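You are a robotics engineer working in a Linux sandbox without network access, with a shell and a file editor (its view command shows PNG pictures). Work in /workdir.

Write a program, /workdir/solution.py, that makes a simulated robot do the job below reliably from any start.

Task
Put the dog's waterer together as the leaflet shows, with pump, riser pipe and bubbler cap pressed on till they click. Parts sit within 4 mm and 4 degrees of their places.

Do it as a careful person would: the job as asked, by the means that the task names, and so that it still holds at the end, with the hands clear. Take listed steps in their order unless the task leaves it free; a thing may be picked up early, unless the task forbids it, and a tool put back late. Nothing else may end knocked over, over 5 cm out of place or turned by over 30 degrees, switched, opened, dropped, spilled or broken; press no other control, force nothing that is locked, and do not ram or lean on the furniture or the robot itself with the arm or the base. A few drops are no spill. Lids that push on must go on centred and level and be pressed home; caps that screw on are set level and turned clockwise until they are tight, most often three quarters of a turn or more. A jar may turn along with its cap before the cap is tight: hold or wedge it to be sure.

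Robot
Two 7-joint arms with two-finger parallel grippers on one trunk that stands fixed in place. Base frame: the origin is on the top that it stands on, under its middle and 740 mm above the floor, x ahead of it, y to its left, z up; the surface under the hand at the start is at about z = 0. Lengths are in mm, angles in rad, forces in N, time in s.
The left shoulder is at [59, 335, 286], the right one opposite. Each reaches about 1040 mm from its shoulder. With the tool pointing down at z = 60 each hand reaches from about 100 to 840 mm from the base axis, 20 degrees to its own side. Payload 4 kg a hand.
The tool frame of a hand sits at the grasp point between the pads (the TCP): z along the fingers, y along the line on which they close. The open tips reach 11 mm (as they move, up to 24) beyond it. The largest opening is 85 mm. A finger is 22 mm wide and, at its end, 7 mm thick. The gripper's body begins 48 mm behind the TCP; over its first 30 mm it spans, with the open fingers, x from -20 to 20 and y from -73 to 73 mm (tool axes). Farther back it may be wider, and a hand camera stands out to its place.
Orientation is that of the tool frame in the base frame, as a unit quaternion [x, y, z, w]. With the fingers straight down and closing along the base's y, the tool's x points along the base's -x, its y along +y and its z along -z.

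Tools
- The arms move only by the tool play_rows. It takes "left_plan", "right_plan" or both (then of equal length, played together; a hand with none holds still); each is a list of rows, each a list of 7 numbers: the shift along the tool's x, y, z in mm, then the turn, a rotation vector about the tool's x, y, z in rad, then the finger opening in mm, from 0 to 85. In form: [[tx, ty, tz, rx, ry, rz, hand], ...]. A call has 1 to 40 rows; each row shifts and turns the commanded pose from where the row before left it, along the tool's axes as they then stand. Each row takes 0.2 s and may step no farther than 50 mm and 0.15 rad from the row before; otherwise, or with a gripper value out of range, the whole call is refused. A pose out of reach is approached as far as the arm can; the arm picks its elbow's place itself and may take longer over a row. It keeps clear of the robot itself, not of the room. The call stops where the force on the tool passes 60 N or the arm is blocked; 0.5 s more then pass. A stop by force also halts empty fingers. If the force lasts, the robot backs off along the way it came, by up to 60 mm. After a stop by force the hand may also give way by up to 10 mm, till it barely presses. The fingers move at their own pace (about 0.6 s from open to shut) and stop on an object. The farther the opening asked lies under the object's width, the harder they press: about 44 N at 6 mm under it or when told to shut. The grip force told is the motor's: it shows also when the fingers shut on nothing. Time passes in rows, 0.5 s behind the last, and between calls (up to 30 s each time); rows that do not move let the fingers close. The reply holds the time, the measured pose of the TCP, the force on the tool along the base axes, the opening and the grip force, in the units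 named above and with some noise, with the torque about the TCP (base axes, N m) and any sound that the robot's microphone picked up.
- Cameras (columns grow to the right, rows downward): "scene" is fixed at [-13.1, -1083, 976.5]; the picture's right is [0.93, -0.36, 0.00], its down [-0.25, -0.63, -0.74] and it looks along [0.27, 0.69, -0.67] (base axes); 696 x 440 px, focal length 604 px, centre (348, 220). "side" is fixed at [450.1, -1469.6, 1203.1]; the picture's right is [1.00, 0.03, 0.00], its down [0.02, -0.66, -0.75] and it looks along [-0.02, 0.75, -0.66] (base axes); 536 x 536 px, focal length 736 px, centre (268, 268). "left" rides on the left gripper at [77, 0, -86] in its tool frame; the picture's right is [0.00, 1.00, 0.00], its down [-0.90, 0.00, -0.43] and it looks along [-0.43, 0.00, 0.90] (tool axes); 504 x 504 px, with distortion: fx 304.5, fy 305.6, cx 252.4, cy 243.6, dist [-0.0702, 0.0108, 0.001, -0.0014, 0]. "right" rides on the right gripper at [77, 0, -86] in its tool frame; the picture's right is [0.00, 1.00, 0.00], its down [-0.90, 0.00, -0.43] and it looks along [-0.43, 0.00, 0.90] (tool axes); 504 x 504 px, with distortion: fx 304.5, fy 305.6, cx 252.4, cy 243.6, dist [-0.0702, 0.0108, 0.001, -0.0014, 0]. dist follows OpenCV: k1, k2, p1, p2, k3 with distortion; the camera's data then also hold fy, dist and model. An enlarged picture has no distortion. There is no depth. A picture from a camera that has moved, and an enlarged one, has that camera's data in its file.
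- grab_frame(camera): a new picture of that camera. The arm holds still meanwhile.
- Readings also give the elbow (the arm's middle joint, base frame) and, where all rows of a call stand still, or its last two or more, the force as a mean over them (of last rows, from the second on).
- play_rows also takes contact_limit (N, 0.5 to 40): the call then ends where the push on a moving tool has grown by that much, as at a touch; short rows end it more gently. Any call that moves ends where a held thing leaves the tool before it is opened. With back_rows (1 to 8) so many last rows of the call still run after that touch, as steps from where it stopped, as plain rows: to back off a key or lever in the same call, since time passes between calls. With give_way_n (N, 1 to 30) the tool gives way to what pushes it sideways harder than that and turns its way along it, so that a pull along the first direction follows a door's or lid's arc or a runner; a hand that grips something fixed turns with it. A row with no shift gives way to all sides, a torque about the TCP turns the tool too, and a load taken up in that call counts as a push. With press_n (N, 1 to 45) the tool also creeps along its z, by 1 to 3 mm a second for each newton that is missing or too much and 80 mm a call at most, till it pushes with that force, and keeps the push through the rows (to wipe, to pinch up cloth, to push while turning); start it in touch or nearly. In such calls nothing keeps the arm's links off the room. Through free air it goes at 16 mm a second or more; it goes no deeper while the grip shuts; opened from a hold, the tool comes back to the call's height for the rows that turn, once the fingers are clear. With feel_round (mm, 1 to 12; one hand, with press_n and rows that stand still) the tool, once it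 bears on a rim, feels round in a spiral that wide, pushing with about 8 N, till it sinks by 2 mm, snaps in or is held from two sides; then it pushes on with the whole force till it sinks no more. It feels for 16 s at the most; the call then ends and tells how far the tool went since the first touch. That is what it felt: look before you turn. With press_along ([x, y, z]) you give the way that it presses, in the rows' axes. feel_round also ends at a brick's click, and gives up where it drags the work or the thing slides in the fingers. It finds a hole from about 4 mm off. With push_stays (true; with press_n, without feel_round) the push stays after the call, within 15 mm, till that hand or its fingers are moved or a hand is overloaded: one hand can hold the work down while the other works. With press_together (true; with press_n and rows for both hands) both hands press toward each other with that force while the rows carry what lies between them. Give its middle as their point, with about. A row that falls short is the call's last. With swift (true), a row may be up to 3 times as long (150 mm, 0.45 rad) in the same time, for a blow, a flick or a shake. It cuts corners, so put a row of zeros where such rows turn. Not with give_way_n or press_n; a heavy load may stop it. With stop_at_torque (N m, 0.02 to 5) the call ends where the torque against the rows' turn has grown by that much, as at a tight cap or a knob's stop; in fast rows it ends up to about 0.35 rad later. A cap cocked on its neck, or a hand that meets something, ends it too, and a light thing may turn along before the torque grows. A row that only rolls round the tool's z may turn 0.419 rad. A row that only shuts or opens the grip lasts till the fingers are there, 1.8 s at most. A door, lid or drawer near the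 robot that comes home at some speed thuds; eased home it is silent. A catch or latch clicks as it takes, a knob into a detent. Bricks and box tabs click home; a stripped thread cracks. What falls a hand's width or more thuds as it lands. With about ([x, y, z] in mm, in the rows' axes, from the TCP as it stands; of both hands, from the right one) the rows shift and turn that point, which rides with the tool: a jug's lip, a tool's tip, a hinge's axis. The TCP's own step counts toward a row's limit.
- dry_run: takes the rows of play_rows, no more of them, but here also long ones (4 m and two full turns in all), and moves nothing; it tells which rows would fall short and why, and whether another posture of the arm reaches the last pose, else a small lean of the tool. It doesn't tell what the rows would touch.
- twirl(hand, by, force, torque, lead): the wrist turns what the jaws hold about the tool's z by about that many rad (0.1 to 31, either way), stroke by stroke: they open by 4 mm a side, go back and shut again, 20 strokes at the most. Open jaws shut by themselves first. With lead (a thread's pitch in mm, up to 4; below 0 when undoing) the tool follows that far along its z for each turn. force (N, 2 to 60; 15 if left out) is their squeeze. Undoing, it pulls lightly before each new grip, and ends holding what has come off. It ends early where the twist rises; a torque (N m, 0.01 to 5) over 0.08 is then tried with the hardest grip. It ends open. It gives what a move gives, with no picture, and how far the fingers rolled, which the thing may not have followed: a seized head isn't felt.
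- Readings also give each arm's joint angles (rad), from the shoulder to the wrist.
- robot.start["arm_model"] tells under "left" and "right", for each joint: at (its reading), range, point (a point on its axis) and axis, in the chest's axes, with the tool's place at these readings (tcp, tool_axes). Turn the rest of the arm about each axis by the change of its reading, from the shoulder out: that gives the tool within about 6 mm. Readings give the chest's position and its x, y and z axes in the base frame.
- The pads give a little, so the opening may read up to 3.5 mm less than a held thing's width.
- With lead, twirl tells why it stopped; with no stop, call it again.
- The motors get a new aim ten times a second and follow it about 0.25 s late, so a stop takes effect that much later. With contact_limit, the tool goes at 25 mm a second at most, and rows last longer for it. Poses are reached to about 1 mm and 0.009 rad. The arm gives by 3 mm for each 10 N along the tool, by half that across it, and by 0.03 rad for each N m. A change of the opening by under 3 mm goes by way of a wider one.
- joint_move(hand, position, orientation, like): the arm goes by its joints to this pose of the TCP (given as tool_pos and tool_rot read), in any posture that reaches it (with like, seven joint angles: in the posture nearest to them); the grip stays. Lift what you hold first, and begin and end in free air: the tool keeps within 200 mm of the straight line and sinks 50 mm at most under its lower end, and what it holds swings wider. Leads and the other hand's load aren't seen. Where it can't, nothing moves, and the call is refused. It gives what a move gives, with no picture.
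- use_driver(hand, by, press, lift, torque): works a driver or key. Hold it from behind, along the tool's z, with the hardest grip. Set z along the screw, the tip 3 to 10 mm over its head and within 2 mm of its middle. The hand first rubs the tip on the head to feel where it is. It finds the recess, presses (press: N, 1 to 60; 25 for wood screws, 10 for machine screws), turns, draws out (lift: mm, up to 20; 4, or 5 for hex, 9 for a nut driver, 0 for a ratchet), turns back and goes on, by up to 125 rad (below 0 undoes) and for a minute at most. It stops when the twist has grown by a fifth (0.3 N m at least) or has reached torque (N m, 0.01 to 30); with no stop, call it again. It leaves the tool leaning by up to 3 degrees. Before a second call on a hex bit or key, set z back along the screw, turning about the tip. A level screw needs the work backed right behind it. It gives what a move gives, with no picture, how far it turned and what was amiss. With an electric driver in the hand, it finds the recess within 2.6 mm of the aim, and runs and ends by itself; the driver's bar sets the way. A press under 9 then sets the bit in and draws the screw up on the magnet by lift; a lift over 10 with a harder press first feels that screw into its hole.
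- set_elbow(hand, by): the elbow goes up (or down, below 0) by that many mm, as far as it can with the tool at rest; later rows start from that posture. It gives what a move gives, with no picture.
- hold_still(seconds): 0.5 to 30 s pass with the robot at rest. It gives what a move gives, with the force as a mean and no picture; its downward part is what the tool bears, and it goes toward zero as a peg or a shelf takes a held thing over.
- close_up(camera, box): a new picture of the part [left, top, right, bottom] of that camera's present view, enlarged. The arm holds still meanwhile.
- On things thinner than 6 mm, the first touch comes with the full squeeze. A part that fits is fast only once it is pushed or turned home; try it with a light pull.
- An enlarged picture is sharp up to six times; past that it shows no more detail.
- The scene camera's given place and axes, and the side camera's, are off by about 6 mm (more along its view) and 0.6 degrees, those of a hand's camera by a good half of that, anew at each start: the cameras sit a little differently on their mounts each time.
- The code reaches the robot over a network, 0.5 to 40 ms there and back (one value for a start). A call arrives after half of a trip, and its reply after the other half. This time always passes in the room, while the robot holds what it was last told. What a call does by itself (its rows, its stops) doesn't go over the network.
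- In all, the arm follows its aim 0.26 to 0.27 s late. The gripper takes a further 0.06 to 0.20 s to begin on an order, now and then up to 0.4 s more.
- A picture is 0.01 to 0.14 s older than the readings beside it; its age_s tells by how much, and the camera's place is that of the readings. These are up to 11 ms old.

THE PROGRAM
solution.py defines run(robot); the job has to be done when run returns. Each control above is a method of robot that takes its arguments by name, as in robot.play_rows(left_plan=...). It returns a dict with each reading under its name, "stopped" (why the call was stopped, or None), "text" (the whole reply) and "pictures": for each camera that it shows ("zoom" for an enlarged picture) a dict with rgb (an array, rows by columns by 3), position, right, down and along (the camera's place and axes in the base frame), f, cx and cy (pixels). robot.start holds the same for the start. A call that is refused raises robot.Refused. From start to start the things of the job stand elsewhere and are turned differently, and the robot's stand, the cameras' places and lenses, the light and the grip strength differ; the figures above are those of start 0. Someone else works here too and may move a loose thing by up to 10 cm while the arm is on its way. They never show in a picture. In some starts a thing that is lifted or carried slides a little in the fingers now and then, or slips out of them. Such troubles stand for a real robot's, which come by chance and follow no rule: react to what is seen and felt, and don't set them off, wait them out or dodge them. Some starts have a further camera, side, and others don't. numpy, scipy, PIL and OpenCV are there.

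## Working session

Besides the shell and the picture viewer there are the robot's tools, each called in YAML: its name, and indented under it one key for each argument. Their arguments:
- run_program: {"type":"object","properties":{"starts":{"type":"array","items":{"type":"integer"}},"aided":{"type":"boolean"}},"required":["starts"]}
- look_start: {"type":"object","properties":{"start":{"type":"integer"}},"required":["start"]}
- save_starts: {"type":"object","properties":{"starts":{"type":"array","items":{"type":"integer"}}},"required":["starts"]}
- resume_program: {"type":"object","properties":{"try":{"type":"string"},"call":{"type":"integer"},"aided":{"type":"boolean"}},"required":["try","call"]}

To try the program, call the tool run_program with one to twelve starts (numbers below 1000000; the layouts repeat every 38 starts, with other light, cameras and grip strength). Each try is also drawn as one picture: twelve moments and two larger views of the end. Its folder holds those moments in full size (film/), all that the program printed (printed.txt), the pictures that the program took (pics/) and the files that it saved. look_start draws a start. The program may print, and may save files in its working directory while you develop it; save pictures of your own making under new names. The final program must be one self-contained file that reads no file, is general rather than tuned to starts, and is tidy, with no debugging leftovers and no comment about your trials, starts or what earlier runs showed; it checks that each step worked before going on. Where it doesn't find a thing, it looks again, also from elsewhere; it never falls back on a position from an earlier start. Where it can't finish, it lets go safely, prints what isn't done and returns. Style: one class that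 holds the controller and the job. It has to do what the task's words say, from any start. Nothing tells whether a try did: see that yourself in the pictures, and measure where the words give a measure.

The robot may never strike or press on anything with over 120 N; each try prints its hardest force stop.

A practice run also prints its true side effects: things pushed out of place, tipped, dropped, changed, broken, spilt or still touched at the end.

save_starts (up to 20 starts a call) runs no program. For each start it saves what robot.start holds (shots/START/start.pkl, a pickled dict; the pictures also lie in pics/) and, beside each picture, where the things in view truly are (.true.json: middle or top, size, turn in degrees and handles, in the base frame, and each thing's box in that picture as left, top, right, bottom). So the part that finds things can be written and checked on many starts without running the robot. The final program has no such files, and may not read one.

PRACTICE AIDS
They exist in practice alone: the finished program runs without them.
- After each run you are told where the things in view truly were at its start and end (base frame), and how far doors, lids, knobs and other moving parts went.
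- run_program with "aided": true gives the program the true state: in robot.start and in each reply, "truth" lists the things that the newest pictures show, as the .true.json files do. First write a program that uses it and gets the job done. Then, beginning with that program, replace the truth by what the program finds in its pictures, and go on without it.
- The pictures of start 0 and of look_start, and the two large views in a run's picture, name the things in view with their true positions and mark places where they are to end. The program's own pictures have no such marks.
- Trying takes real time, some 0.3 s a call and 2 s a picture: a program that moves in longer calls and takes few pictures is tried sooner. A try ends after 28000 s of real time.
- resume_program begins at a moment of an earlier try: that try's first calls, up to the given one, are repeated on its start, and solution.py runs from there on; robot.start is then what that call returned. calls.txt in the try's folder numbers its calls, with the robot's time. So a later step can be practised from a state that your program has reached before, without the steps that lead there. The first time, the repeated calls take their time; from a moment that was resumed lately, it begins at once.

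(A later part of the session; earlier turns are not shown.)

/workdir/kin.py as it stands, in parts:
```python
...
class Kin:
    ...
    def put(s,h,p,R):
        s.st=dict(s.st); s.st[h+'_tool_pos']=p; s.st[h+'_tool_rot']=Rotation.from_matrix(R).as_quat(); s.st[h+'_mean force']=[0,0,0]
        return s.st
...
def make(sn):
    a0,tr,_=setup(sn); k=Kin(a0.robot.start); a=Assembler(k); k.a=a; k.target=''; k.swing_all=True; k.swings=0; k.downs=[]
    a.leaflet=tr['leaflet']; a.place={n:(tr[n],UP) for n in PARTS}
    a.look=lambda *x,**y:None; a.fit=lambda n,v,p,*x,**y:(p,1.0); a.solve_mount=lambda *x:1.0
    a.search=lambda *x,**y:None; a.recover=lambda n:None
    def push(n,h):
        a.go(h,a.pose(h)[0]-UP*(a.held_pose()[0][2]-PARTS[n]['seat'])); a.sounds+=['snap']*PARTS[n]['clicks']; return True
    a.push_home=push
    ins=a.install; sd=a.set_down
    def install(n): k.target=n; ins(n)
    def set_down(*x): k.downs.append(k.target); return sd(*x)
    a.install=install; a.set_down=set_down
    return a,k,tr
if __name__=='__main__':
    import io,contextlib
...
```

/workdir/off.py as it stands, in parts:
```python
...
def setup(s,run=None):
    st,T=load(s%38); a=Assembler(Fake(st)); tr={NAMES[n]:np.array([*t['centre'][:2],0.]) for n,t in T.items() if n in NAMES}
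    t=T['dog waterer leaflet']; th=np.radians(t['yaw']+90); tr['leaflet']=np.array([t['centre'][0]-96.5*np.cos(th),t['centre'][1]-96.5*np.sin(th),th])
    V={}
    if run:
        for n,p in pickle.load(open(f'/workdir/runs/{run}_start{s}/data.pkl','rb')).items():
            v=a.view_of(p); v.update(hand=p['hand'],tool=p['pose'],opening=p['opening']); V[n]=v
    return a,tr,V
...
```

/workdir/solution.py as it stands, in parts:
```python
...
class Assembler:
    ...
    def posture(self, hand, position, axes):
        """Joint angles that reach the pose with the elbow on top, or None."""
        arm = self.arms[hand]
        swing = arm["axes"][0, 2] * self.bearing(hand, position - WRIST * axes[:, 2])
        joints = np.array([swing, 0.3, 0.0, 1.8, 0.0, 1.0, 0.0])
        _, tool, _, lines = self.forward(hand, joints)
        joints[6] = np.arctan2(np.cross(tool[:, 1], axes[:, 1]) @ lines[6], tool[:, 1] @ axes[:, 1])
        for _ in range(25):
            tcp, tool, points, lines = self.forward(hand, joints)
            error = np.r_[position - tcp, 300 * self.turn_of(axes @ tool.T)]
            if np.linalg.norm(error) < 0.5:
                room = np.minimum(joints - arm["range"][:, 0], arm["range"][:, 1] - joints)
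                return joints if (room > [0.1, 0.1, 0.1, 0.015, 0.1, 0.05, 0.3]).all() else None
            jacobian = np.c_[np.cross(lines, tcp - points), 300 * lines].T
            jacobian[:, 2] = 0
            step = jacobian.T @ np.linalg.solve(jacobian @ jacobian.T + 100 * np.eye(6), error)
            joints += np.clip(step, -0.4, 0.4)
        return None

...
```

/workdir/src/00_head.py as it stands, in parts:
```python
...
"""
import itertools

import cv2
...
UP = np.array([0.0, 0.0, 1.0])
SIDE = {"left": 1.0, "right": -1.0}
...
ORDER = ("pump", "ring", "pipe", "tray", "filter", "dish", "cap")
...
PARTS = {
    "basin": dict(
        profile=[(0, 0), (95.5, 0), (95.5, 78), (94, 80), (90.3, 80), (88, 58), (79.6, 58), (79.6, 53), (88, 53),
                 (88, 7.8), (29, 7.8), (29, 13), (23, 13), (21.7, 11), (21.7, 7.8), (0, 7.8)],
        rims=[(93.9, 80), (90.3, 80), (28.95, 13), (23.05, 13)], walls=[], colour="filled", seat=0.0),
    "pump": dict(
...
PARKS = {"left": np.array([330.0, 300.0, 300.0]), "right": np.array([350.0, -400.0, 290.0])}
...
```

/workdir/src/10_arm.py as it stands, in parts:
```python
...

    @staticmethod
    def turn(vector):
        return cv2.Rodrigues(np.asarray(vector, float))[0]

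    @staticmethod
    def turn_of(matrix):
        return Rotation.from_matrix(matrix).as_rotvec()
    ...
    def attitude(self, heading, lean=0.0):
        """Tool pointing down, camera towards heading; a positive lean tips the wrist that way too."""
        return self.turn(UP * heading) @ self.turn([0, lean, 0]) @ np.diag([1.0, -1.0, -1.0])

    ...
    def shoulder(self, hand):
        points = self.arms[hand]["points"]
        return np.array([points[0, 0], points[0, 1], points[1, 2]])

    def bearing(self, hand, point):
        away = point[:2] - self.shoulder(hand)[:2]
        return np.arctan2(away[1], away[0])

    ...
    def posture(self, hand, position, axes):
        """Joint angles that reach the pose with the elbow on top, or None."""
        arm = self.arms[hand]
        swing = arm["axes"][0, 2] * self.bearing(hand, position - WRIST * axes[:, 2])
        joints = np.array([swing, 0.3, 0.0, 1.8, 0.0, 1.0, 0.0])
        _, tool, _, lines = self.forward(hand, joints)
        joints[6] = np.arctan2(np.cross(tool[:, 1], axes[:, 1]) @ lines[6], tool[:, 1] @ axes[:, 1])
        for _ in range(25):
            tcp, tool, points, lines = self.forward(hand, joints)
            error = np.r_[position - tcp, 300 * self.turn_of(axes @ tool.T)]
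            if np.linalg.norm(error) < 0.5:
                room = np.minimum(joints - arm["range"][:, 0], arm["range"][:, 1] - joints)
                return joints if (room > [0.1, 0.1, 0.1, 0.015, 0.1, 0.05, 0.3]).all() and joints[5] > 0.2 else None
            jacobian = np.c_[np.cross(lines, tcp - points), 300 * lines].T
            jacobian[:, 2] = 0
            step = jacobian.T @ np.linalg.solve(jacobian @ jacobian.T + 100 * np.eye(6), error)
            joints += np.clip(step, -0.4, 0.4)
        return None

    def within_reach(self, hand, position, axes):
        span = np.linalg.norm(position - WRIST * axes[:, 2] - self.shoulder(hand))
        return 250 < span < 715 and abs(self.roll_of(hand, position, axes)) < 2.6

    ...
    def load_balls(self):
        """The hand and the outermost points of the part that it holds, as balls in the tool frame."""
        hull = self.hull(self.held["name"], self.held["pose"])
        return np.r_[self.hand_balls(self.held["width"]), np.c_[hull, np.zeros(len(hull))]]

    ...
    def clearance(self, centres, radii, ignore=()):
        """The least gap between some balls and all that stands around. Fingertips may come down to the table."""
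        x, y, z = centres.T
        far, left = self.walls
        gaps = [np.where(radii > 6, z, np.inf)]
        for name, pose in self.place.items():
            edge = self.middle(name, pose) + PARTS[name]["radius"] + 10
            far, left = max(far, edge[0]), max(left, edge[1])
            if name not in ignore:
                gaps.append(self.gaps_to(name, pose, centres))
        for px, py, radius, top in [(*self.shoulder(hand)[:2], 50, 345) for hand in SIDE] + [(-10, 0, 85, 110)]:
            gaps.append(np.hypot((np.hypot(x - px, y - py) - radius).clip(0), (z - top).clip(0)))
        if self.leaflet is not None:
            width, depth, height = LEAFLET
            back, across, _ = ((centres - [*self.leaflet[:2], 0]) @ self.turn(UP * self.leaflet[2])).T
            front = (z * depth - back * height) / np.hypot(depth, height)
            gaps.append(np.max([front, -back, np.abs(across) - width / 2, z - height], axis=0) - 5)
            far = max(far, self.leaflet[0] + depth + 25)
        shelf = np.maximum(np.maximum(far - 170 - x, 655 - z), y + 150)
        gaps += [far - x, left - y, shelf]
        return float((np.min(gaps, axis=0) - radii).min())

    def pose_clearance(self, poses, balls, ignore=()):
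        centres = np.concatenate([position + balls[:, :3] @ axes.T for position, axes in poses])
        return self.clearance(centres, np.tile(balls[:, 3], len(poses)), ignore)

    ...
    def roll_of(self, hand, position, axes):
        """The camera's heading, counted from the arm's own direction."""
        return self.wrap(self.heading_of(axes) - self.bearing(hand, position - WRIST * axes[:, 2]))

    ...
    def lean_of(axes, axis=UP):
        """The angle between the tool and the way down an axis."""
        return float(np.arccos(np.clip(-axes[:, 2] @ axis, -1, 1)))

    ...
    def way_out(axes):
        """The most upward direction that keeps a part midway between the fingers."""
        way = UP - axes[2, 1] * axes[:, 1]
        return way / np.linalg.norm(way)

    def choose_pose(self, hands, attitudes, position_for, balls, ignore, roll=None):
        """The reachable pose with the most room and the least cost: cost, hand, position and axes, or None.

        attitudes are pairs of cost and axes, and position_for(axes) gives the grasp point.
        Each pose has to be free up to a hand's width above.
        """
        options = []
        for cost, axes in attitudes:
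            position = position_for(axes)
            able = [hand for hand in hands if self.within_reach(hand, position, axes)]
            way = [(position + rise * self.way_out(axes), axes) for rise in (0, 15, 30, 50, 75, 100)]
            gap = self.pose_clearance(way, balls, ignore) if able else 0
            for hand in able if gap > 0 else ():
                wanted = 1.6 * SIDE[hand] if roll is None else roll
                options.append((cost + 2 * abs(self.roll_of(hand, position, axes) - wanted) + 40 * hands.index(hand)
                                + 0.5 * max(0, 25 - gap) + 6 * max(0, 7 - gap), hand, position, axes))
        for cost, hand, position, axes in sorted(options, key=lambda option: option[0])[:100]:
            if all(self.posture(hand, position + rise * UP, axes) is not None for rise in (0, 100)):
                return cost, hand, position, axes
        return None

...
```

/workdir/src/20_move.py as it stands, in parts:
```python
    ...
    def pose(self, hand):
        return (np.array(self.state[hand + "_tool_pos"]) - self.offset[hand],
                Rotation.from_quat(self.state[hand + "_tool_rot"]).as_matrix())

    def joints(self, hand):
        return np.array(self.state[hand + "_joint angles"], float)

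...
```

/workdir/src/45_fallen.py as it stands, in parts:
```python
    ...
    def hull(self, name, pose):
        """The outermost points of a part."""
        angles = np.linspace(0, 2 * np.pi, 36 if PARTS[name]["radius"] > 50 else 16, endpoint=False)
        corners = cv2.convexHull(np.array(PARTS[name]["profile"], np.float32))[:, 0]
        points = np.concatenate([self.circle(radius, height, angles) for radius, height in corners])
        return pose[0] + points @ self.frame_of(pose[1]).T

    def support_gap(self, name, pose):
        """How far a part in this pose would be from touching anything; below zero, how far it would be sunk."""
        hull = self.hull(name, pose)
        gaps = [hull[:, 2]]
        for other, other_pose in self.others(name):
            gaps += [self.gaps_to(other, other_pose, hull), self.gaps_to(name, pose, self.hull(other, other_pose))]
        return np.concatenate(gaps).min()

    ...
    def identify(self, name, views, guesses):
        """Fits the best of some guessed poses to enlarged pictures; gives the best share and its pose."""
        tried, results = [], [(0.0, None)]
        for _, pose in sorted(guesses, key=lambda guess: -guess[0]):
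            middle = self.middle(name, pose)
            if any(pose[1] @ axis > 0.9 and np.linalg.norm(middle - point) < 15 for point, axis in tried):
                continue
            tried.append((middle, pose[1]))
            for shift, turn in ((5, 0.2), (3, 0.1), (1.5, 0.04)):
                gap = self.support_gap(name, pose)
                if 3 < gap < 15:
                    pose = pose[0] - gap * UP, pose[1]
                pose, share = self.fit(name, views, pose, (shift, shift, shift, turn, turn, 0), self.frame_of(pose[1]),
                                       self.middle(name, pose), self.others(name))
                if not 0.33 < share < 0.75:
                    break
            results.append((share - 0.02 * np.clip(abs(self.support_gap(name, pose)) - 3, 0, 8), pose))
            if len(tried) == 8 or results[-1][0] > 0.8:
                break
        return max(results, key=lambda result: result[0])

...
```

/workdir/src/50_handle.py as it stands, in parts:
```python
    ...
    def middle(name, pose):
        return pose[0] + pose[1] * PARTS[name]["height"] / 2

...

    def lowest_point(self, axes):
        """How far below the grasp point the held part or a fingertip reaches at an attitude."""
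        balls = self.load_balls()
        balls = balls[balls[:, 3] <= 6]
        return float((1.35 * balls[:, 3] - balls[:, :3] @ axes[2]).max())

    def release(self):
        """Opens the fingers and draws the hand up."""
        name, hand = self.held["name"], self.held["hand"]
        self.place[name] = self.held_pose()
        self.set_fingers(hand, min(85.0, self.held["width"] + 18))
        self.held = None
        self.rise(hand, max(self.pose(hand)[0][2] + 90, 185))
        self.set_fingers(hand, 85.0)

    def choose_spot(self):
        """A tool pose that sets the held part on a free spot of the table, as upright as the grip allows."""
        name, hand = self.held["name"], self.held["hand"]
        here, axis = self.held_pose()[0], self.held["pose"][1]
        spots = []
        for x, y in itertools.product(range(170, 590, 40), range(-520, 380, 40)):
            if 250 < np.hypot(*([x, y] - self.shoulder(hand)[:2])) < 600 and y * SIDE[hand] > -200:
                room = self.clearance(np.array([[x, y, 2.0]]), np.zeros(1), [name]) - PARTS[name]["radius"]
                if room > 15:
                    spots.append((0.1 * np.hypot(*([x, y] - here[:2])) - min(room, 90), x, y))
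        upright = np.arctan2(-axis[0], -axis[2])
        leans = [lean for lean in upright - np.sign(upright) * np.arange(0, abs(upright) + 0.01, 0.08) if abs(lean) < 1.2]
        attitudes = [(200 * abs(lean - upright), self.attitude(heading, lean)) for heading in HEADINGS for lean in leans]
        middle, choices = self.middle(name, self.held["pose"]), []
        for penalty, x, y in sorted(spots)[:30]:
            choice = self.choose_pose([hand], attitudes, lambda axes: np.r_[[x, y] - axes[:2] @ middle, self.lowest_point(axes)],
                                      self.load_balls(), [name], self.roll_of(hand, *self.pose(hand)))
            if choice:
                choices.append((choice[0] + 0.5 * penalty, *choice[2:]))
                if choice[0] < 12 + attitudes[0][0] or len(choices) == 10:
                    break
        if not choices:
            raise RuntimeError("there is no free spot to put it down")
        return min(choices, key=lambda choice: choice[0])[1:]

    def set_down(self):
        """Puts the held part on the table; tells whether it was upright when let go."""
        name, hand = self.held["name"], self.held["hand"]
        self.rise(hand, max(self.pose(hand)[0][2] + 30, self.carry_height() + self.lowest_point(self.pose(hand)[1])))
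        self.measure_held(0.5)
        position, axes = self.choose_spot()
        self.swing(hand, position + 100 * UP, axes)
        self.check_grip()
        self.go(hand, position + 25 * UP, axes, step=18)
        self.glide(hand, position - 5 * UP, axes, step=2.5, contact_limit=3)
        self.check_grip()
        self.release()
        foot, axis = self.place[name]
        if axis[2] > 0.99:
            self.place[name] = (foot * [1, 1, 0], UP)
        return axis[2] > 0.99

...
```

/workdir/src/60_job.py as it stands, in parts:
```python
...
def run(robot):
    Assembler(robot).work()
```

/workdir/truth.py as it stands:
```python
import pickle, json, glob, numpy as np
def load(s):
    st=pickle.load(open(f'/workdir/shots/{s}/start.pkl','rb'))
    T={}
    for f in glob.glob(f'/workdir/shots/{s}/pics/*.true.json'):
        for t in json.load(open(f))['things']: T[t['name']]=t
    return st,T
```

```bash
cat /tmp/k1 /tmp/k2 | cut -c1-250; ps aux | grep kin.py | head -3
```

```text
0 0 (16.0, 'rows', 'pump', 'right', [350.0, -17.0, 130.0]) ['pump', 'pump', 'pump', 'pump', 'pump', 'pump', 'pump', 'pump', 'pump', 'pump', 'pump', 'pump'] [] ['The pump: it cannot be made out between the fingers.', 'The pump: it cannot be made out b
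1 0 (1.2, 'rows', '', 'right', [410.0, -520.0, 285.0]) ['pump', 'pump', 'pump', 'pump', 'pump', 'pump', 'pump', 'pump', 'pump', 'pump', 'pump', 'pump'] [] ['The pump: it cannot be made out between the fingers.', 'The pump: it cannot be made out betwe
2 0 (16.0, 'rows', 'pump', 'right', [407.0, -64.0, 131.0]) ['pump', 'pump', 'pump', 'pump', 'pump', 'pump', 'pump', 'pump', 'pump', 'pump', 'pump', 'pump'] [] ['The pump: it cannot be made out between the fingers.', 'The pump: it cannot be made out b
3 0 (16.0, 'rows', 'pump', 'right', [337.0, -21.0, 130.0]) ['pump', 'pump', 'pump', 'pump', 'pump', 'pump', 'pump', 'pump', 'pump', 'pump', 'pump', 'pump'] [] ['The pump: it cannot be made out between the fingers.', 'The pump: it cannot be made out b
4 0 (16.0, 'rows', 'pump', 'right', [369.0, -28.0, 130.0]) ['pump', 'pump', 'pump', 'pump', 'pump', 'pump', 'pump', 'pump', 'pump', 'pump', 'pump', 'pump'] [('ik', 'pump', [170.0, -80.0, 29.0]), ('ik', 'pump', [170.0, -80.0, 29.0])] ['The pump: it ca
5 0 (16.0, 'rows', 'pump', 'right', [381.0, -123.0, 130.0]) ['pump', 'pump', 'pump', 'pump', 'pump', 'pump', 'pump', 'pump', 'pump', 'pump', 'pump', 'pump'] [('ik', 'pump', [170.0, -80.0, 29.0]), ('ik', 'pump', [170.0, -80.0, 29.0])] ['The pump: it c
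6 0 (16.0, 'rows', 'pump', 'right', [370.0, 32.0, 132.0]) ['pump', 'pump', 'pump', 'pump', 'pump', 'pump', 'pump', 'pump', 'pump', 'pump', 'pump', 'pump'] [('ik', 'pump', [170.0, 80.0, 29.0]), ('ik', 'pump', [170.0, 80.0, 29.0])] ['The pump: it canno
7 0 (16.0, 'rows', 'pump', 'right', [350.0, -129.0, 131.0]) ['pump', 'pump', 'pump', 'pump', 'pump', 'pump', 'pump', 'pump', 'pump', 'pump', 'pump', 'pump'] [] ['The pump: it cannot be made out between the fingers.', 'The pump: it cannot be made out 
8 0 (16.0, 'rows', 'pump', 'right', [224.0, -20.0, 131.0]) ['pump', 'pump', 'pump', 'pump', 'pump', 'pump', 'pump', 'pump', 'pump', 'pump', 'pump', 'pump'] [] ['The pump: it cannot be made out between the fingers.', 'The pump: it cannot be made out b
9 0 (16.0, 'rows', 'pump', 'right', [257.0, -124.0, 130.0]) ['pump', 'pump', 'pump', 'pump', 'pump', 'pump', 'pump', 'pump', 'pump', 'pump', 'pump', 'pump'] [] ['The pump: it cannot be made out between the fingers.', 'The pump: it cannot be made out 
10 0 (16.0, 'rows', 'pump', 'right', [367.0, -133.0, 130.0]) ['pump', 'pump', 'pump', 'pump', 'pump', 'pump', 'pump', 'pump', 'pump', 'pump', 'pump', 'pump'] [('ik', 'pump', [170.0, -80.0, 29.0]), ('ik', 'pump', [170.0, -80.0, 29.0])] ['The pump: it 
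11 0 (16.0, 'rows', 'pump', 'right', [216.0, -122.0, 130.0]) ['pump', 'pump', 'pump', 'pump', 'pump', 'pump', 'pump', 'pump', 'pump', 'pump', 'pump', 'pump'] [] ['The pump: it cannot be made out between the fingers.', 'The pump: it cannot be made out
12 0 (16.0, 'rows', 'pump', 'right', [335.0, -133.0, 130.0]) ['pump', 'pump', 'pump', 'pump', 'pump', 'pump', 'pump', 'pump', 'pump', 'pump', 'pump', 'pump'] [] ['The pump: it cannot be made out between the fingers.', 'The pump: it cannot be made out
13 0 (16.0, 'rows', 'pump', 'right', [337.0, -64.0, 130.0]) ['pump', 'pump', 'pump', 'pump', 'pump', 'pump', 'pump', 'pump', 'pump', 'pump', 'pump', 'pump'] [] ['The pump: it cannot be made out between the fingers.', 'The pump: it cannot be made out 
14 0 (15.8, 'rows', 'pump', 'right', [260.0, 5.0, 131.0]) ['pump', 'pump', 'pump', 'pump', 'pump', 'pump', 'pump', 'pump', 'pump', 'pump', 'pump', 'pump'] [] ['The pump: it cannot be made out between the fingers.', 'The pump: it cannot be made out be
15 0 (16.0, 'rows', 'pump', 'right', [336.0, -31.0, 130.0]) ['pump', 'pump', 'pump', 'pump', 'pump', 'pump', 'pump', 'pump', 'pump', 'pump', 'pump', 'pump'] [] ['The pump: it cannot be made out between the fingers.', 'The pump: it cannot be made out 
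16 0 (10.1, 'swing', '', 'right', [378.0, -338.0, 295.0]) ['pump', 'pump', 'pump', 'pump', 'pump', 'pump', 'pump', 'pump', 'pump', 'pump', 'pump', 'pump'] [] ['The pump: this hand cannot bring it into the basin.', 'The pump: this hand cannot bring it
17 0 (15.8, 'rows', 'pump', 'right', [356.0, -129.0, 132.0]) ['pump', 'pump', 'pump', 'pump', 'pump', 'pump', 'pump', 'pump', 'pump', 'pump', 'pump', 'pump'] [('ik', 'pump', [170.0, 80.0, 29.0]), ('ik', 'pump', [170.0, 80.0, 29.0])] ['The pump: it ca
18 0 (16.0, 'rows', 'pump', 'right', [329.0, -177.0, 130.0]) ['pump', 'pump', 'pump', 'pump', 'pump', 'pump', 'pump', 'pump', 'pump', 'pump', 'pump', 'pump'] [('ik', 'pump', [170.0, -80.0, 29.0]), ('ik', 'pump', [170.0, -80.0, 29.0])] ['The pump: it 
19 0 (16.0, 'rows', 'pump', 'right', [304.0, -21.0, 130.0]) ['pump', 'pump', 'pump', 'pump', 'pump', 'pump', 'pump', 'pump', 'pump', 'pump', 'pump', 'pump'] [] ['The pump: it cannot be made out between the fingers.', 'The pump: it cannot be made out 
20 0 (16.0, 'rows', 'pump', 'right', [366.0, -159.0, 130.0]) ['pump', 'pump', 'pump', 'pump', 'pump', 'pump', 'pump', 'pump', 'pump', 'pump', 'pump', 'pump'] [] ['The pump: it cannot be made out between the fingers.', 'The pump: it cannot be made out
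21 0 (16.0, 'rows', 'pump', 'right', [280.0, -132.0, 130.0]) ['pump', 'pump', 'pump', 'pump', 'pump', 'pump', 'pump', 'pump', 'pump', 'pump', 'pump', 'pump'] [] ['The pump: it cannot be made out between the fingers.', 'The pump: it cannot be made out
22 0 (16.0, 'rows', 'pump', 'right', [321.0, -28.0, 130.0]) ['pump', 'pump', 'pump', 'pump', 'pump', 'pump', 'pump', 'pump', 'pump', 'pump', 'pump', 'pump'] [] ['The pump: it cannot be made out between the fingers.', 'The pump: it cannot be made out 
23 0 (16.0, 'rows', 'pump', 'right', [213.0, 9.0, 130.0]) ['pump', 'pump', 'pump', 'pump', 'pump', 'pump', 'pump', 'pump', 'pump', 'pump', 'pump', 'pump'] [] ['The pump: it cannot be made out between the fingers.', 'The pump: it cannot be made out be
24 0 (16.0, 'rows', 'pump', 'right', [368.0, -10.0, 130.0]) ['pump', 'pump', 'pump', 'pump', 'pump', 'pump', 'pump', 'pump', 'pump', 'pump', 'pump', 'pump'] [] ['The pump: it cannot be made out between the fingers.', 'The pump: it cannot be made out 
25 0 (16.0, 'rows', 'pump', 'right', [276.0, -72.0, 131.0]) ['pump', 'pump', 'pump', 'pump', 'pump', 'pump', 'pump', 'pump', 'pump', 'pump', 'pump', 'pump'] [] ['The pump: it cannot be made out between the fingers.', 'The pump: it cannot be made out 
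26 0 (16.0, 'rows', 'pump', 'right', [350.0, -30.0, 130.0]) ['pump', 'pump', 'pump', 'pump', 'pump', 'pump', 'pump', 'pump', 'pump', 'pump', 'pump', 'pump'] [('ik', 'pump', [170.0, 80.0, 29.0]), ('ik', 'pump', [170.0, 80.0, 29.0])] ['The pump: it can
27 0 (-10.7, 'rows', '', 'right', [410.0, -559.0, 285.0]) ['pump', 'pump', 'pump', 'pump', 'pump', 'pump', 'pump', 'pump', 'pump', 'pump', 'pump', 'pump'] [] ['The pump: it cannot be made out between the fingers.', 'The pump: it cannot be made out be
28 0 (16.0, 'rows', 'pump', 'right', [239.0, -76.0, 131.0]) ['pump', 'pump', 'pump', 'pump', 'pump', 'pump', 'pump', 'pump', 'pump', 'pump', 'pump', 'pump'] [] ['The pump: it cannot be made out between the fingers.', 'The pump: it cannot be made out 
29 0 (16.0, 'rows', 'pump', 'right', [358.0, 17.0, 130.0]) ['pump', 'pump', 'pump', 'pump', 'pump', 'pump', 'pump', 'pump', 'pump', 'pump', 'pump', 'pump'] [('ik', 'pump', [170.0, 80.0, 29.0]), ('ik', 'pump', [170.0, 80.0, 29.0])] ['The pump: it cann
30 0 (16.0, 'rows', 'pump', 'right', [314.0, -61.0, 130.0]) ['pump', 'pump', 'pump', 'pump', 'pump', 'pump', 'pump', 'pump', 'pump', 'pump', 'pump', 'pump'] [('ik', 'pump', [330.0, -280.0, 29.0]), ('ik', 'pump', [330.0, -280.0, 29.0])] ['The pump: it
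31 0 (16.0, 'rows', 'pump', 'right', [297.0, -17.0, 132.0]) ['pump', 'pump', 'pump', 'pump', 'pump', 'pump', 'pump', 'pump', 'pump', 'pump', 'pump', 'pump'] [] ['The pump: it cannot be made out between the fingers.', 'The pump: it cannot be made out 
32 0 (16.0, 'rows', 'pump', 'right', [365.0, -14.0, 130.0]) ['pump', 'pump', 'pump', 'pump', 'pump', 'pump', 'pump', 'pump', 'pump', 'pump', 'pump', 'pump'] [] ['The pump: it cannot be made out between the fingers.', 'The pump: it cannot be made out 
33 0 (16.0, 'rows', 'pump', 'right', [403.0, -120.0, 130.0]) ['pump', 'pump', 'pump', 'pump', 'pump', 'pump', 'pump', 'pump', 'pump', 'pump', 'pump', 'pump'] [] ['The pump: it cannot be made out between the fingers.', 'The pump: it cannot be made out
34 0 (16.0, 'rows', 'pump', 'right', [360.0, -80.0, 130.0]) ['pump', 'pump', 'pump', 'pump', 'pump', 'pump', 'pump', 'pump', 'pump', 'pump', 'pump', 'pump'] [] ['The pump: it cannot be made out between the fingers.', 'The pump: it cannot be made out 
35 0 (16.0, 'rows', 'pump', 'right', [389.0, -41.0, 130.0]) ['pump', 'pump', 'pump', 'pump', 'pump', 'pump', 'pump', 'pump', 'pump', 'pump', 'pump', 'pump'] [('ik', 'pump', [170.0, -80.0, 29.0]), ('ik', 'pump', [170.0, -80.0, 29.0])] ['The pump: it c
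36 0 (16.0, 'rows', 'pump', 'right', [374.0, -59.0, 130.0]) ['pump', 'pump', 'pump', 'pump', 'pump', 'pump', 'pump', 'pump', 'pump', 'pump', 'pump', 'pump'] [('ik', 'pump', [170.0, -80.0, 29.0]), ('ik', 'pump', [170.0, -80.0, 29.0])] ['The pump: it c
37 0 (16.0, 'rows', 'pump', 'right', [280.0, -147.0, 130.0]) ['pump', 'pump', 'pump', 'pump', 'pump', 'pump', 'pump', 'pump', 'pump', 'pump', 'pump', 'pump'] [] ['The pump: it cannot be made out between the fingers.', 'The pump: it cannot be made out
agent     3898  0.0  0.0   4320  2616 ?        S    22:28   0:00 grep kin.py
```

```bash
cd /workdir && sed -i 's/a.look=lambda \*x,\*\*y:None/a.look=lambda *x,**y:1/' kin.py && sed -i 's/if 250 < np.hypot(\*(\[x, y\]/if 330 < np.hypot(*([x, y]/' src/50_handle.py && python3 - <<'E'
from off import *
a,tr,_=setup(16); print(a.shoulder('right'))
b=tr['basin']
for z in (20,42,60,80,100,142,200):
    R=a.attitude(a.bearing('right',b)-1.6); print(z,a.within_reach('right',b+z*UP,R),a.posture('right',b+z*UP,R))
for r in (240,260,280,300):
    print(r,[a.posture('right',a.shoulder('right')*[1,1,0]+[r,0,z],a.attitude(-1.6)) is not None for z in (20,29,42,60,80,100,142,200,260)])
a.arms['right']['range']=a.arms['right']['range']*1.3
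for z in (20,42,60,80,100,142,200):
    R=a.attitude(a.bearing('right',b)-1.6); print(z,a.posture('right',b+z*UP,R))
E
grep -A12 "===== pump" runs/019_start16/log.txt | cut -c1-150 | tail -3;  grep "right_joint angles" runs/019_start16/full.txt | sed -n '60,90p' | cut -c1-100 | uniq | head -14
```

```text
[  60.1 -330.   286. ]
20 False None
42 True None
60 True [ 0.88  0.4   0.    2.48  0.    0.26 -1.59]
80 True [ 0.88  0.33  0.    2.46  0.    0.35 -1.59]
100 True [ 0.88  0.26  0.    2.43  0.    0.45 -1.59]
142 True [ 0.88  0.13  0.    2.37 -0.    0.64 -1.59]
200 True [ 0.88 -0.    0.    2.25 -0.    0.89 -1.59]
240 [False, False, False, True, True, True, True, True, True]
260 [False, False, True, True, True, True, True, True, True]
280 [False, True, True, True, True, True, True, True, True]
300 [True, True, True, True, True, True, True, True, True]
20 None
42 None
60 [ 0.88  0.4   0.    2.48  0.    0.26 -1.59]
80 [ 0.88  0.33  0.    2.46  0.    0.35 -1.59]
100 [ 0.88  0.26  0.    2.43  0.    0.45 -1.59]
142 [ 0.88  0.13  0.    2.37 -0.    0.64 -1.59]
200 [ 0.88 -0.    0.    2.25 -0.    0.89 -1.59]
right_joint angles: [0.602, 0.202, -0.323, 2.391, 0.12, 0.557, -1.728]
right_joint angles: [0.682, 0.332, -0.248, 2.454, 0.222, 0.37, -1.822]
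right_joint angles: [0.684, 0.335, -0.243, 2.456, 0.222, 0.365, -1.829]
right_joint angles: [0.684, 0.333, -0.243, 2.456, 0.222, 0.367, -1.829]
right_joint angles: [0.805, 0.485, -0.099, 2.503, 0.297, 0.157, -1.894]
right_joint angles: [0.805, 0.487, -0.099, 2.503, 0.297, 0.157, -1.894]
right_joint angles: [0.574, 0.037, -0.319, 2.276, 0.016, 0.827, -1.613]
right_joint angles: [-0.279, 0.302, 0.047, 2.032, -0.017, 0.81, -1.585]
right_joint angles: [-0.279, 0.37, 0.049, 2.08, -0.026, 0.693, -1.578]
right_joint angles: [-0.307, 0.51, 0.019, 2.147, -0.031, 0.483, -1.562]
right_joint angles: [-0.307, 0.508, 0.019, 2.147, -0.031, 0.483, -1.562]
right_joint angles: [-0.286, 0.295, 0.044, 2.033, -0.024, 0.808, -1.569]
right_joint angles: [0.264, 0.288, -0.468, 2.115, -0.023, 0.991, -1.477]
right_joint angles: [0.239, 0.188, -0.471, 2.019, -0.063, 1.182, -1.447]
```

```bash
cd /workdir && cat > ed.py <<'E'
def sub(f,a,b):
    s=open(f).read(); assert s.count(a)==1,(f,a,s.count(a)); open(f,'w').write(s.replace(a,b))
def cut(f,a,b,new):
    s=open(f).read(); i=s.index(a); j=s.index(b,i) if b else len(s); open(f,'w').write(s[:i]+new+s[j:])
H,A,M,S,F,G,K,J=['src/'+n+'.py' for n in '00_head 10_arm 20_move 30_see 40_find 45_fallen 50_handle 60_job'.split()]
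E
python3 - <<'E'
from ed import *
sub(A,'.all() and joints[5] > 0.2 else None','.all() else None')
sub(A,'''            if all(self.posture(hand, position + rise * UP, axes) is not None for rise in (0, 100)):
''','''            low, high = (self.posture(hand, position + rise * UP, axes) for rise in (0, 100))
            if low is not None and high is not None and np.abs(high - low).max() < 0.9:
''')
E
export OMP_NUM_THREADS=1 OPENBLAS_NUM_THREADS=1; (timeout 500 python3 kin.py $(seq 0 18) > /tmp/k1 2>&1 & timeout 500 python3 kin.py $(seq 19 37) > /tmp/k2 2>&1; wait); cat /tmp/k1 /tmp/k2 | cut -c1-200 | head -24
```

```text
1 7 (1.2, 'rows', '', 'right', [410.0, -520.0, 285.0]) [] [] [] 19 16
2 7 (10.0, 'rows', 'filter', 'left', [526.0, 435.0, 162.0]) ['pump'] [] [] 21 19
9 7 (15.8, 'rows', 'cap', 'right', [257.0, -124.0, 158.0]) ['pump'] [] [] 21 19
13 7 (10.0, 'rows', 'filter', 'left', [408.0, 357.0, 162.0]) ['ring'] [] [] 21 19
20 7 (15.8, 'rows', 'cap', 'right', [366.0, -159.0, 158.0]) ['ring'] [] [] 21 19
27 7 (-10.7, 'rows', '', 'right', [410.0, -559.0, 285.0]) [] [] [] 20 17
```

```bash
cd /workdir && cat > kin2.py <<'E'
from kin import *
from multiprocessing import Pool
import io,contextlib
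REST={'pump':[(45,0),(120,90),(181,142)],'pipe':[(22,0),(181,94.5)],'cap':[(35,0),(85,55),(181,180)],'ring':[(65,0),(115,90),(181,180)]}
def pose_at(a,n,xy,tilt,az,floor=0):
    t=np.radians(tilt); ax=np.array([np.sin(t)*np.cos(az),np.sin(t)*np.sin(az),np.cos(t)]); f=np.r_[xy,0]-ax*PARTS[n]['height']/2
    return f+UP*(floor-a.hull(n,(f,ax))[:,2].min()),ax
def one(i):
    cv2.setNumThreads(1); rng=np.random.default_rng(i); sn=i%38; a,k,tr=make(sn); n=['pump','pipe','cap','pipe','pump','cap','ring'][i%7]
    for name, (foot, _) in a.place.items(): a.walls = np.maximum(a.walls, foot[:2] + PARTS[name]["radius"] + [45, 10])
    for o in ORDER[:ORDER.index(n)]: a.done.append(o); a.place[o]=(tr['basin']+UP*PARTS[o]['seat'],UP); a.sounds+=['snap']*PARTS[o]['clicks']
    for h in SIDE: k.put(h,PARKS[h],a.attitude(SIDE[h]*np.pi/2)); k.st[h+'_joint angles']=a.posture(h,PARKS[h],a.attitude(SIDE[h]*np.pi/2))
    a.state=k.st; inb=MODE=='basin'
    for _ in range(999):
        tilt=rng.choice({'pump':[90,90,90,142] if not inb else [0,90],'pipe':[94.5] if not inb else [0,94.5,94.5],'cap':[180,180,55],'ring':[90] if not inb else [0]}[n]); az=rng.uniform(0,6.28)
        f=rng.choice([0,0,rng.uniform()]); xy=(tr[n]*(1-f)+tr['basin']*f)[:2]+rng.normal(0,45,2); floor=0
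        if inb: xy=tr['basin'][:2]+rng.uniform(-70,70,2); floor=7.8 if n!='cap' else 79.5
        p=pose_at(a,n,xy,tilt,az,floor); H=a.hull(n,p)
        if a.clearance(H,np.zeros(len(H)),[n])>(-.6 if inb else 0) and (not inb or np.hypot(*(xy-tr['basin'][:2]))<70) and a.support_gap(n,p)>-1.2: break
    a.place[n]=p; hist=[tilt]; leans=[]
    def recover(n):
        f,ax=a.place[n]; t=np.degrees(np.arccos(ax[2])); hist.append(round(t))
        if len(hist)>5 or out.getvalue(): raise RuntimeError('giving up')
        a.place[n]=pose_at(a,n,a.middle(n,(f,ax))[:2],next(r for l,r in REST[n] if t<l),np.arctan2(ax[1],ax[0]))
    a.recover=recover; t=time.time(); out=io.StringIO(); ok=True
    sf=a.set_fingers
    def set_fingers(h,o):
        if o<PARTS[n]['width']: leans.append(round(np.degrees(a.lean_of(a.pose(h)[1]))))
        sf(h,o)
    a.set_fingers=set_fingers
    with contextlib.redirect_stdout(out):
        try: a.install(n)
        except RuntimeError as e: ok=False
    return ok,f"{i} {n} {xy.round().tolist()} r{np.hypot(*(xy-tr['basin'][:2])):.0f} {np.array(hist).tolist()} leans {leans} worst {k.worst[:2]} {k.bad[:1]} {out.getvalue()[:60].strip()} {time.time()-t:.0f}s",k.worst[0]<3 or bool(k.bad) or len(hist)>2
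MODE=sys.argv[1]
if __name__=='__main__':
    with Pool() as P: R=P.map(one,range(int(sys.argv[2]),int(sys.argv[3])),1)
    print(sum(r[0] for r in R),len(R))
    for i,(ok,s,odd) in enumerate(R):
        if not ok or odd or i<3: print(ok,s)
E
export OMP_NUM_THREADS=1 OPENBLAS_NUM_THREADS=1; time timeout 570 python3 kin2.py table 0 70
```

```text
real	9m30.023s
user	0m1.052s
sys	0m0.232s
```

```bash
cd /workdir && pkill -f kin2.py; export OMP_NUM_THREADS=1 OPENBLAS_NUM_THREADS=1; timeout 200 python3 -c "
import sys; sys.argv=['x','table']
import cProfile,pstats,kin2
cProfile.run('print(kin2.one(0)); print(kin2.one(2))','/tmp/p'); pstats.Stats('/tmp/p').sort_stats('cumtime').print_stats(16)" | cut -c1-170 | tail -27
```

```text
(True, "2 cap [302.0, -374.0] r328 [55] leans [48] worst (11.5, 'rows') []  2s", False)
Mon Dec 21 22:58:28 2026    /tmp/p

         6036564 function calls (6036552 primitive calls) in 35.303 seconds

   Ordered by: cumulative time
   List reduced from 347 to 16 due to restriction <16>

   ncalls  tottime  percall  cumtime  percall filename:lineno(function)
        1    0.000    0.000   35.303   35.303 {built-in method builtins.exec}
        1    0.000    0.000   35.303   35.303 <string>:1(<module>)
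        2    0.002    0.001   35.303   17.651 /workdir/kin2.py:8(one)
        2    0.000    0.000   35.072   17.536 /workdir/kin.py:43(install)
        2    0.000    0.000   35.072   17.536 <string>:1353(install)
       15    0.553    0.037   32.301    2.153 <string>:251(choose_pose)
        1    0.000    0.000   28.505   28.505 /workdir/kin.py:44(set_down)
        1    0.000    0.000   28.505   28.505 <string>:1146(set_down)
        1    0.011    0.011   27.943   27.943 <string>:1121(choose_spot)
     5984    0.882    0.000   18.923    0.003 <string>:225(pose_clearance)
     6107    3.783    0.001   17.931    0.003 <string>:203(clearance)
    42524    6.814    0.000   11.593    0.000 <string>:189(gaps_to)
     5760    0.155    0.000   10.277    0.002 <string>:1136(<lambda>)
     5761    0.390    0.000    9.884    0.002 <string>:1106(lowest_point)
     5807    0.137    0.000    9.460    0.002 <string>:182(load_balls)
     5831    0.712    0.000    8.055    0.001 <string>:801(hull)
```

```bash
cd /workdir && python3 - <<'E'
from ed import *
cut(A,'''        options = []
        for cost, axes in attitudes:''','''    @staticmethod
    def hands_for''','''        wanted = {hand: 1.6 * SIDE[hand] if roll is None else roll for hand in hands}
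        queue = []
        for (cost, axes), (rank, hand) in itertools.product(attitudes, enumerate(hands)):
            position = position_for(axes)
            if self.within_reach(hand, position, axes):
                cost += 2 * abs(self.roll_of(hand, position, axes) - wanted[hand]) + 40 * rank
                heapq.heappush(queue, (cost, len(queue), False, hand, position, axes))
        while queue:
            cost, number, has_room, hand, position, axes = heapq.heappop(queue)
            if not has_room:
                way = [(position + rise * self.way_out(axes), axes) for rise in (0, 15, 30, 50, 75, 100)]
                gap = self.pose_clearance(way, balls, ignore)
                if gap > 0:
                    cost += 0.5 * max(0, 25 - gap) + 6 * max(0, 7 - gap)
                    heapq.heappush(queue, (cost, number, True, hand, position, axes))
            elif (low := self.posture(hand, position, axes)) is not None:
                high = self.posture(hand, position + 100 * UP, axes)
                if high is not None and np.abs(high - low).max() < 0.9:
                    return cost, hand, position, axes
        return None

''')
sub(H,'import itertools\n','import heapq\nimport itertools\n')
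cut(K,'    def lowest_point(','    def release(','''    @staticmethod
    def depth_of(balls, axes):
        """How far below the grasp point a held part or a fingertip reaches at an attitude."""
        return float((1.35 * balls[:, 3] - balls[:, :3] @ axes[2])[balls[:, 3] <= 6].max())

''')
sub(K,'''        middle, choices = self.middle(name, self.held["pose"]), []
''','''        middle, balls, choices = self.middle(name, self.held["pose"]), self.load_balls(), []
''')
sub(K,'''self.lowest_point(axes)],
                                      self.load_balls(), [name]''','''self.depth_of(balls, axes)],
                                      balls, [name]''')
sub(K,'if choice[0] < 12 + attitudes[0][0] or len(choices) == 10:','if choice[0] < 20 + attitudes[0][0] or len(choices) == 6:')
sub(K,'self.lowest_point(self.pose(hand)[1])','self.depth_of(self.load_balls(), self.pose(hand)[1])')
sub(A,'''            edge = self.middle(name, pose) + PARTS[name]["radius"] + 10
            far, left = max(far, edge[0]), max(left, edge[1])
            if name not in ignore:
''','''            middle = self.middle(name, pose)
            edge = middle + PARTS[name]["radius"] + 10
            far, left = max(far, edge[0]), max(left, edge[1])
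            if name not in ignore and ((low < middle + 180) & (high > middle - 180)).all():
''')
sub(A,'''        far, left = self.walls
''','''        low, high = centres.min(axis=0), centres.max(axis=0)
        far, left = self.walls
''')
s=open('kin2.py').read()
s=s[:s.index("if __name__")]+'''if __name__=='__main__':
    n=m=0
    with Pool() as P:
        for ok,s,odd in P.imap(one,range(int(sys.argv[2]),int(sys.argv[3]))):
            n+=ok; m+=1
            if not ok or odd or m<3: print(ok,s,flush=True)
    print(n,m)
'''
open('kin2.py','w').write(s)
E
export OMP_NUM_THREADS=1 OPENBLAS_NUM_THREADS=1; time timeout 500 python3 kin2.py table 0 70
```

```text
True 0 pump [515.0, -541.0] r549 [142, 32] leans [60, 0] worst (11.7, 'rows') []  5s
True 1 pipe [448.0, -397.0] r378 [94.5] leans [33, 0] worst (16.0, 'rows') []  2s
True 6 ring [481.0, -186.0] r245 [90, 9] leans [32, 0] worst (6.8, 'swing') [('ik', 'ring', [497.0, -242.0, 185.0])]  4s
True 11 pump [493.0, -445.0] r426 [90] leans [33, 0] worst (1.1, 'rows') []  3s
True 12 cap [633.0, -352.0] r370 [180, 69] leans [64, 36, 0] worst (7.2, 'rows') [('ik', 'cap', [576.0, -411.0, 185.0])]  7s
True 13 ring [157.0, -361.0] r347 [90] leans [48, 0] worst (4.9, 'rows') [('ik', 'ring', [373.0, -515.0, 25.0])]  3s
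True 14 pump [138.0, -137.0] r187 [90, 9] leans [30, 0] worst (3.8, 'rows') [('reach', 'pump', [402.0, -367.0, 62.0])]  4s
True 16 cap [308.0, -442.0] r315 [180, 87, 69] leans [48, 48, 28, 0] worst (6.9, 'rows') []  18s
False 21 pump [368.0, -248.0] r146 [90, 90] leans [] worst (99, '') [] The pump: no hand has room to grip it. 2s
True 23 cap [284.0, -341.0] r357 [180, 92, 69] leans [48, 48, 36, 0] worst (6.9, 'rows') [('ik', 'cap', [414.0, -429.0, 29.0])]  17s
False 26 cap [667.0, -201.0] r361 [55, 55] leans [] worst (99, '') [] The cap: no hand has room to grip it. 2s
True 30 cap [141.0, -357.0] r343 [180, 92, 69] leans [48, 48, 36, 0] worst (6.9, 'rows') []  19s
True 31 pipe [423.0, -70.0] r137 [94.5] leans [44, 0] worst (2.0, 'rows') []  2s
True 34 ring [486.0, -541.0] r478 [90] leans [37, 0] worst (11.1, 'rows') [('ik', 'ring', [407.0, -527.0, 24.0])]  3s
True 35 pump [500.0, -348.0] r327 [90] leans [33, 0] worst (1.1, 'rows') []  3s
True 39 pump [455.0, -307.0] r308 [142, 55, 9] leans [33, 28, 0] worst (3.8, 'rows') [('ik', 'pump', [408.0, -532.0, 32.0])]  9s
True 41 ring [381.0, -185.0] r170 [90] leans [45, 0] worst (8.2, 'rows') [('ik', 'ring', [451.0, -392.0, 22.0])]  1s
False 47 cap [138.0, -426.0] r325 [180, 87, 87, 87, 87, 87] leans [48, 44, 44, 44, 44] worst (1.1, 'swing') [('ik', 'cap', [416.0, -469.0, 27.0])]  29s
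True 48 ring [455.0, -296.0] r185 [90, 14] leans [24, 0] worst (0.4, 'rows') []  4s
True 49 pump [448.0, -427.0] r383 [90] leans [48, 0] worst (11.0, 'rows') [('ik', 'pump', [561.0, -437.0, 185.0])]  3s
True 50 pipe [538.0, -102.0] r205 [94.5] leans [36, 0] worst (7.8, 'rows') [('ik', 'pipe', [486.0, -20.0, 185.0])]  2s
True 55 ring [761.0, -471.0] r532 [90, 28] leans [30, 0] worst (0.2, 'rows') []  2s
True 56 pump [281.0, -631.0] r457 [90] leans [44, 0] worst (16.0, 'rows') [('ik', 'pump', [360.0, 4.0, 30.0])]  2s
True 57 pipe [465.0, -38.0] r162 [94.5] leans [26, 0] worst (6.9, 'rows') [('ik', 'pipe', [495.0, -22.0, 57.0])]  2s
True 62 ring [198.0, -268.0] r309 [90] leans [40, 0] worst (16.0, 'rows') [('ik', 'ring', [415.0, -474.0, 25.0])]  4s
True 64 pipe [552.0, -280.0] r322 [94.5, 32.0] leans [30, 40, 0] worst (0.2, 'rows') []  2s
False 65 cap [170.0, -450.0] r320 [180, 87, 87, 87, 87, 87] leans [48, 44, 44, 44, 44] worst (6.9, 'rows') [('ik', 'cap', [416.0, -469.0, 27.0])]  28s
True 66 pipe [454.0, -534.0] r507 [94.5] leans [24, 0] worst (16.0, 'rows') [('ik', 'pipe', [407.0, -538.0, 57.0])]  1s
True 68 cap [152.0, -285.0] r276 [180, 96, 83] leans [48, 48, 36, 0] worst (3.4, 'swing') [('ik', 'cap', [452.0, -307.0, 26.0])]  20s
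66 70
real	3m3.092s
user	5m50.880s
sys	0m1.797s
```

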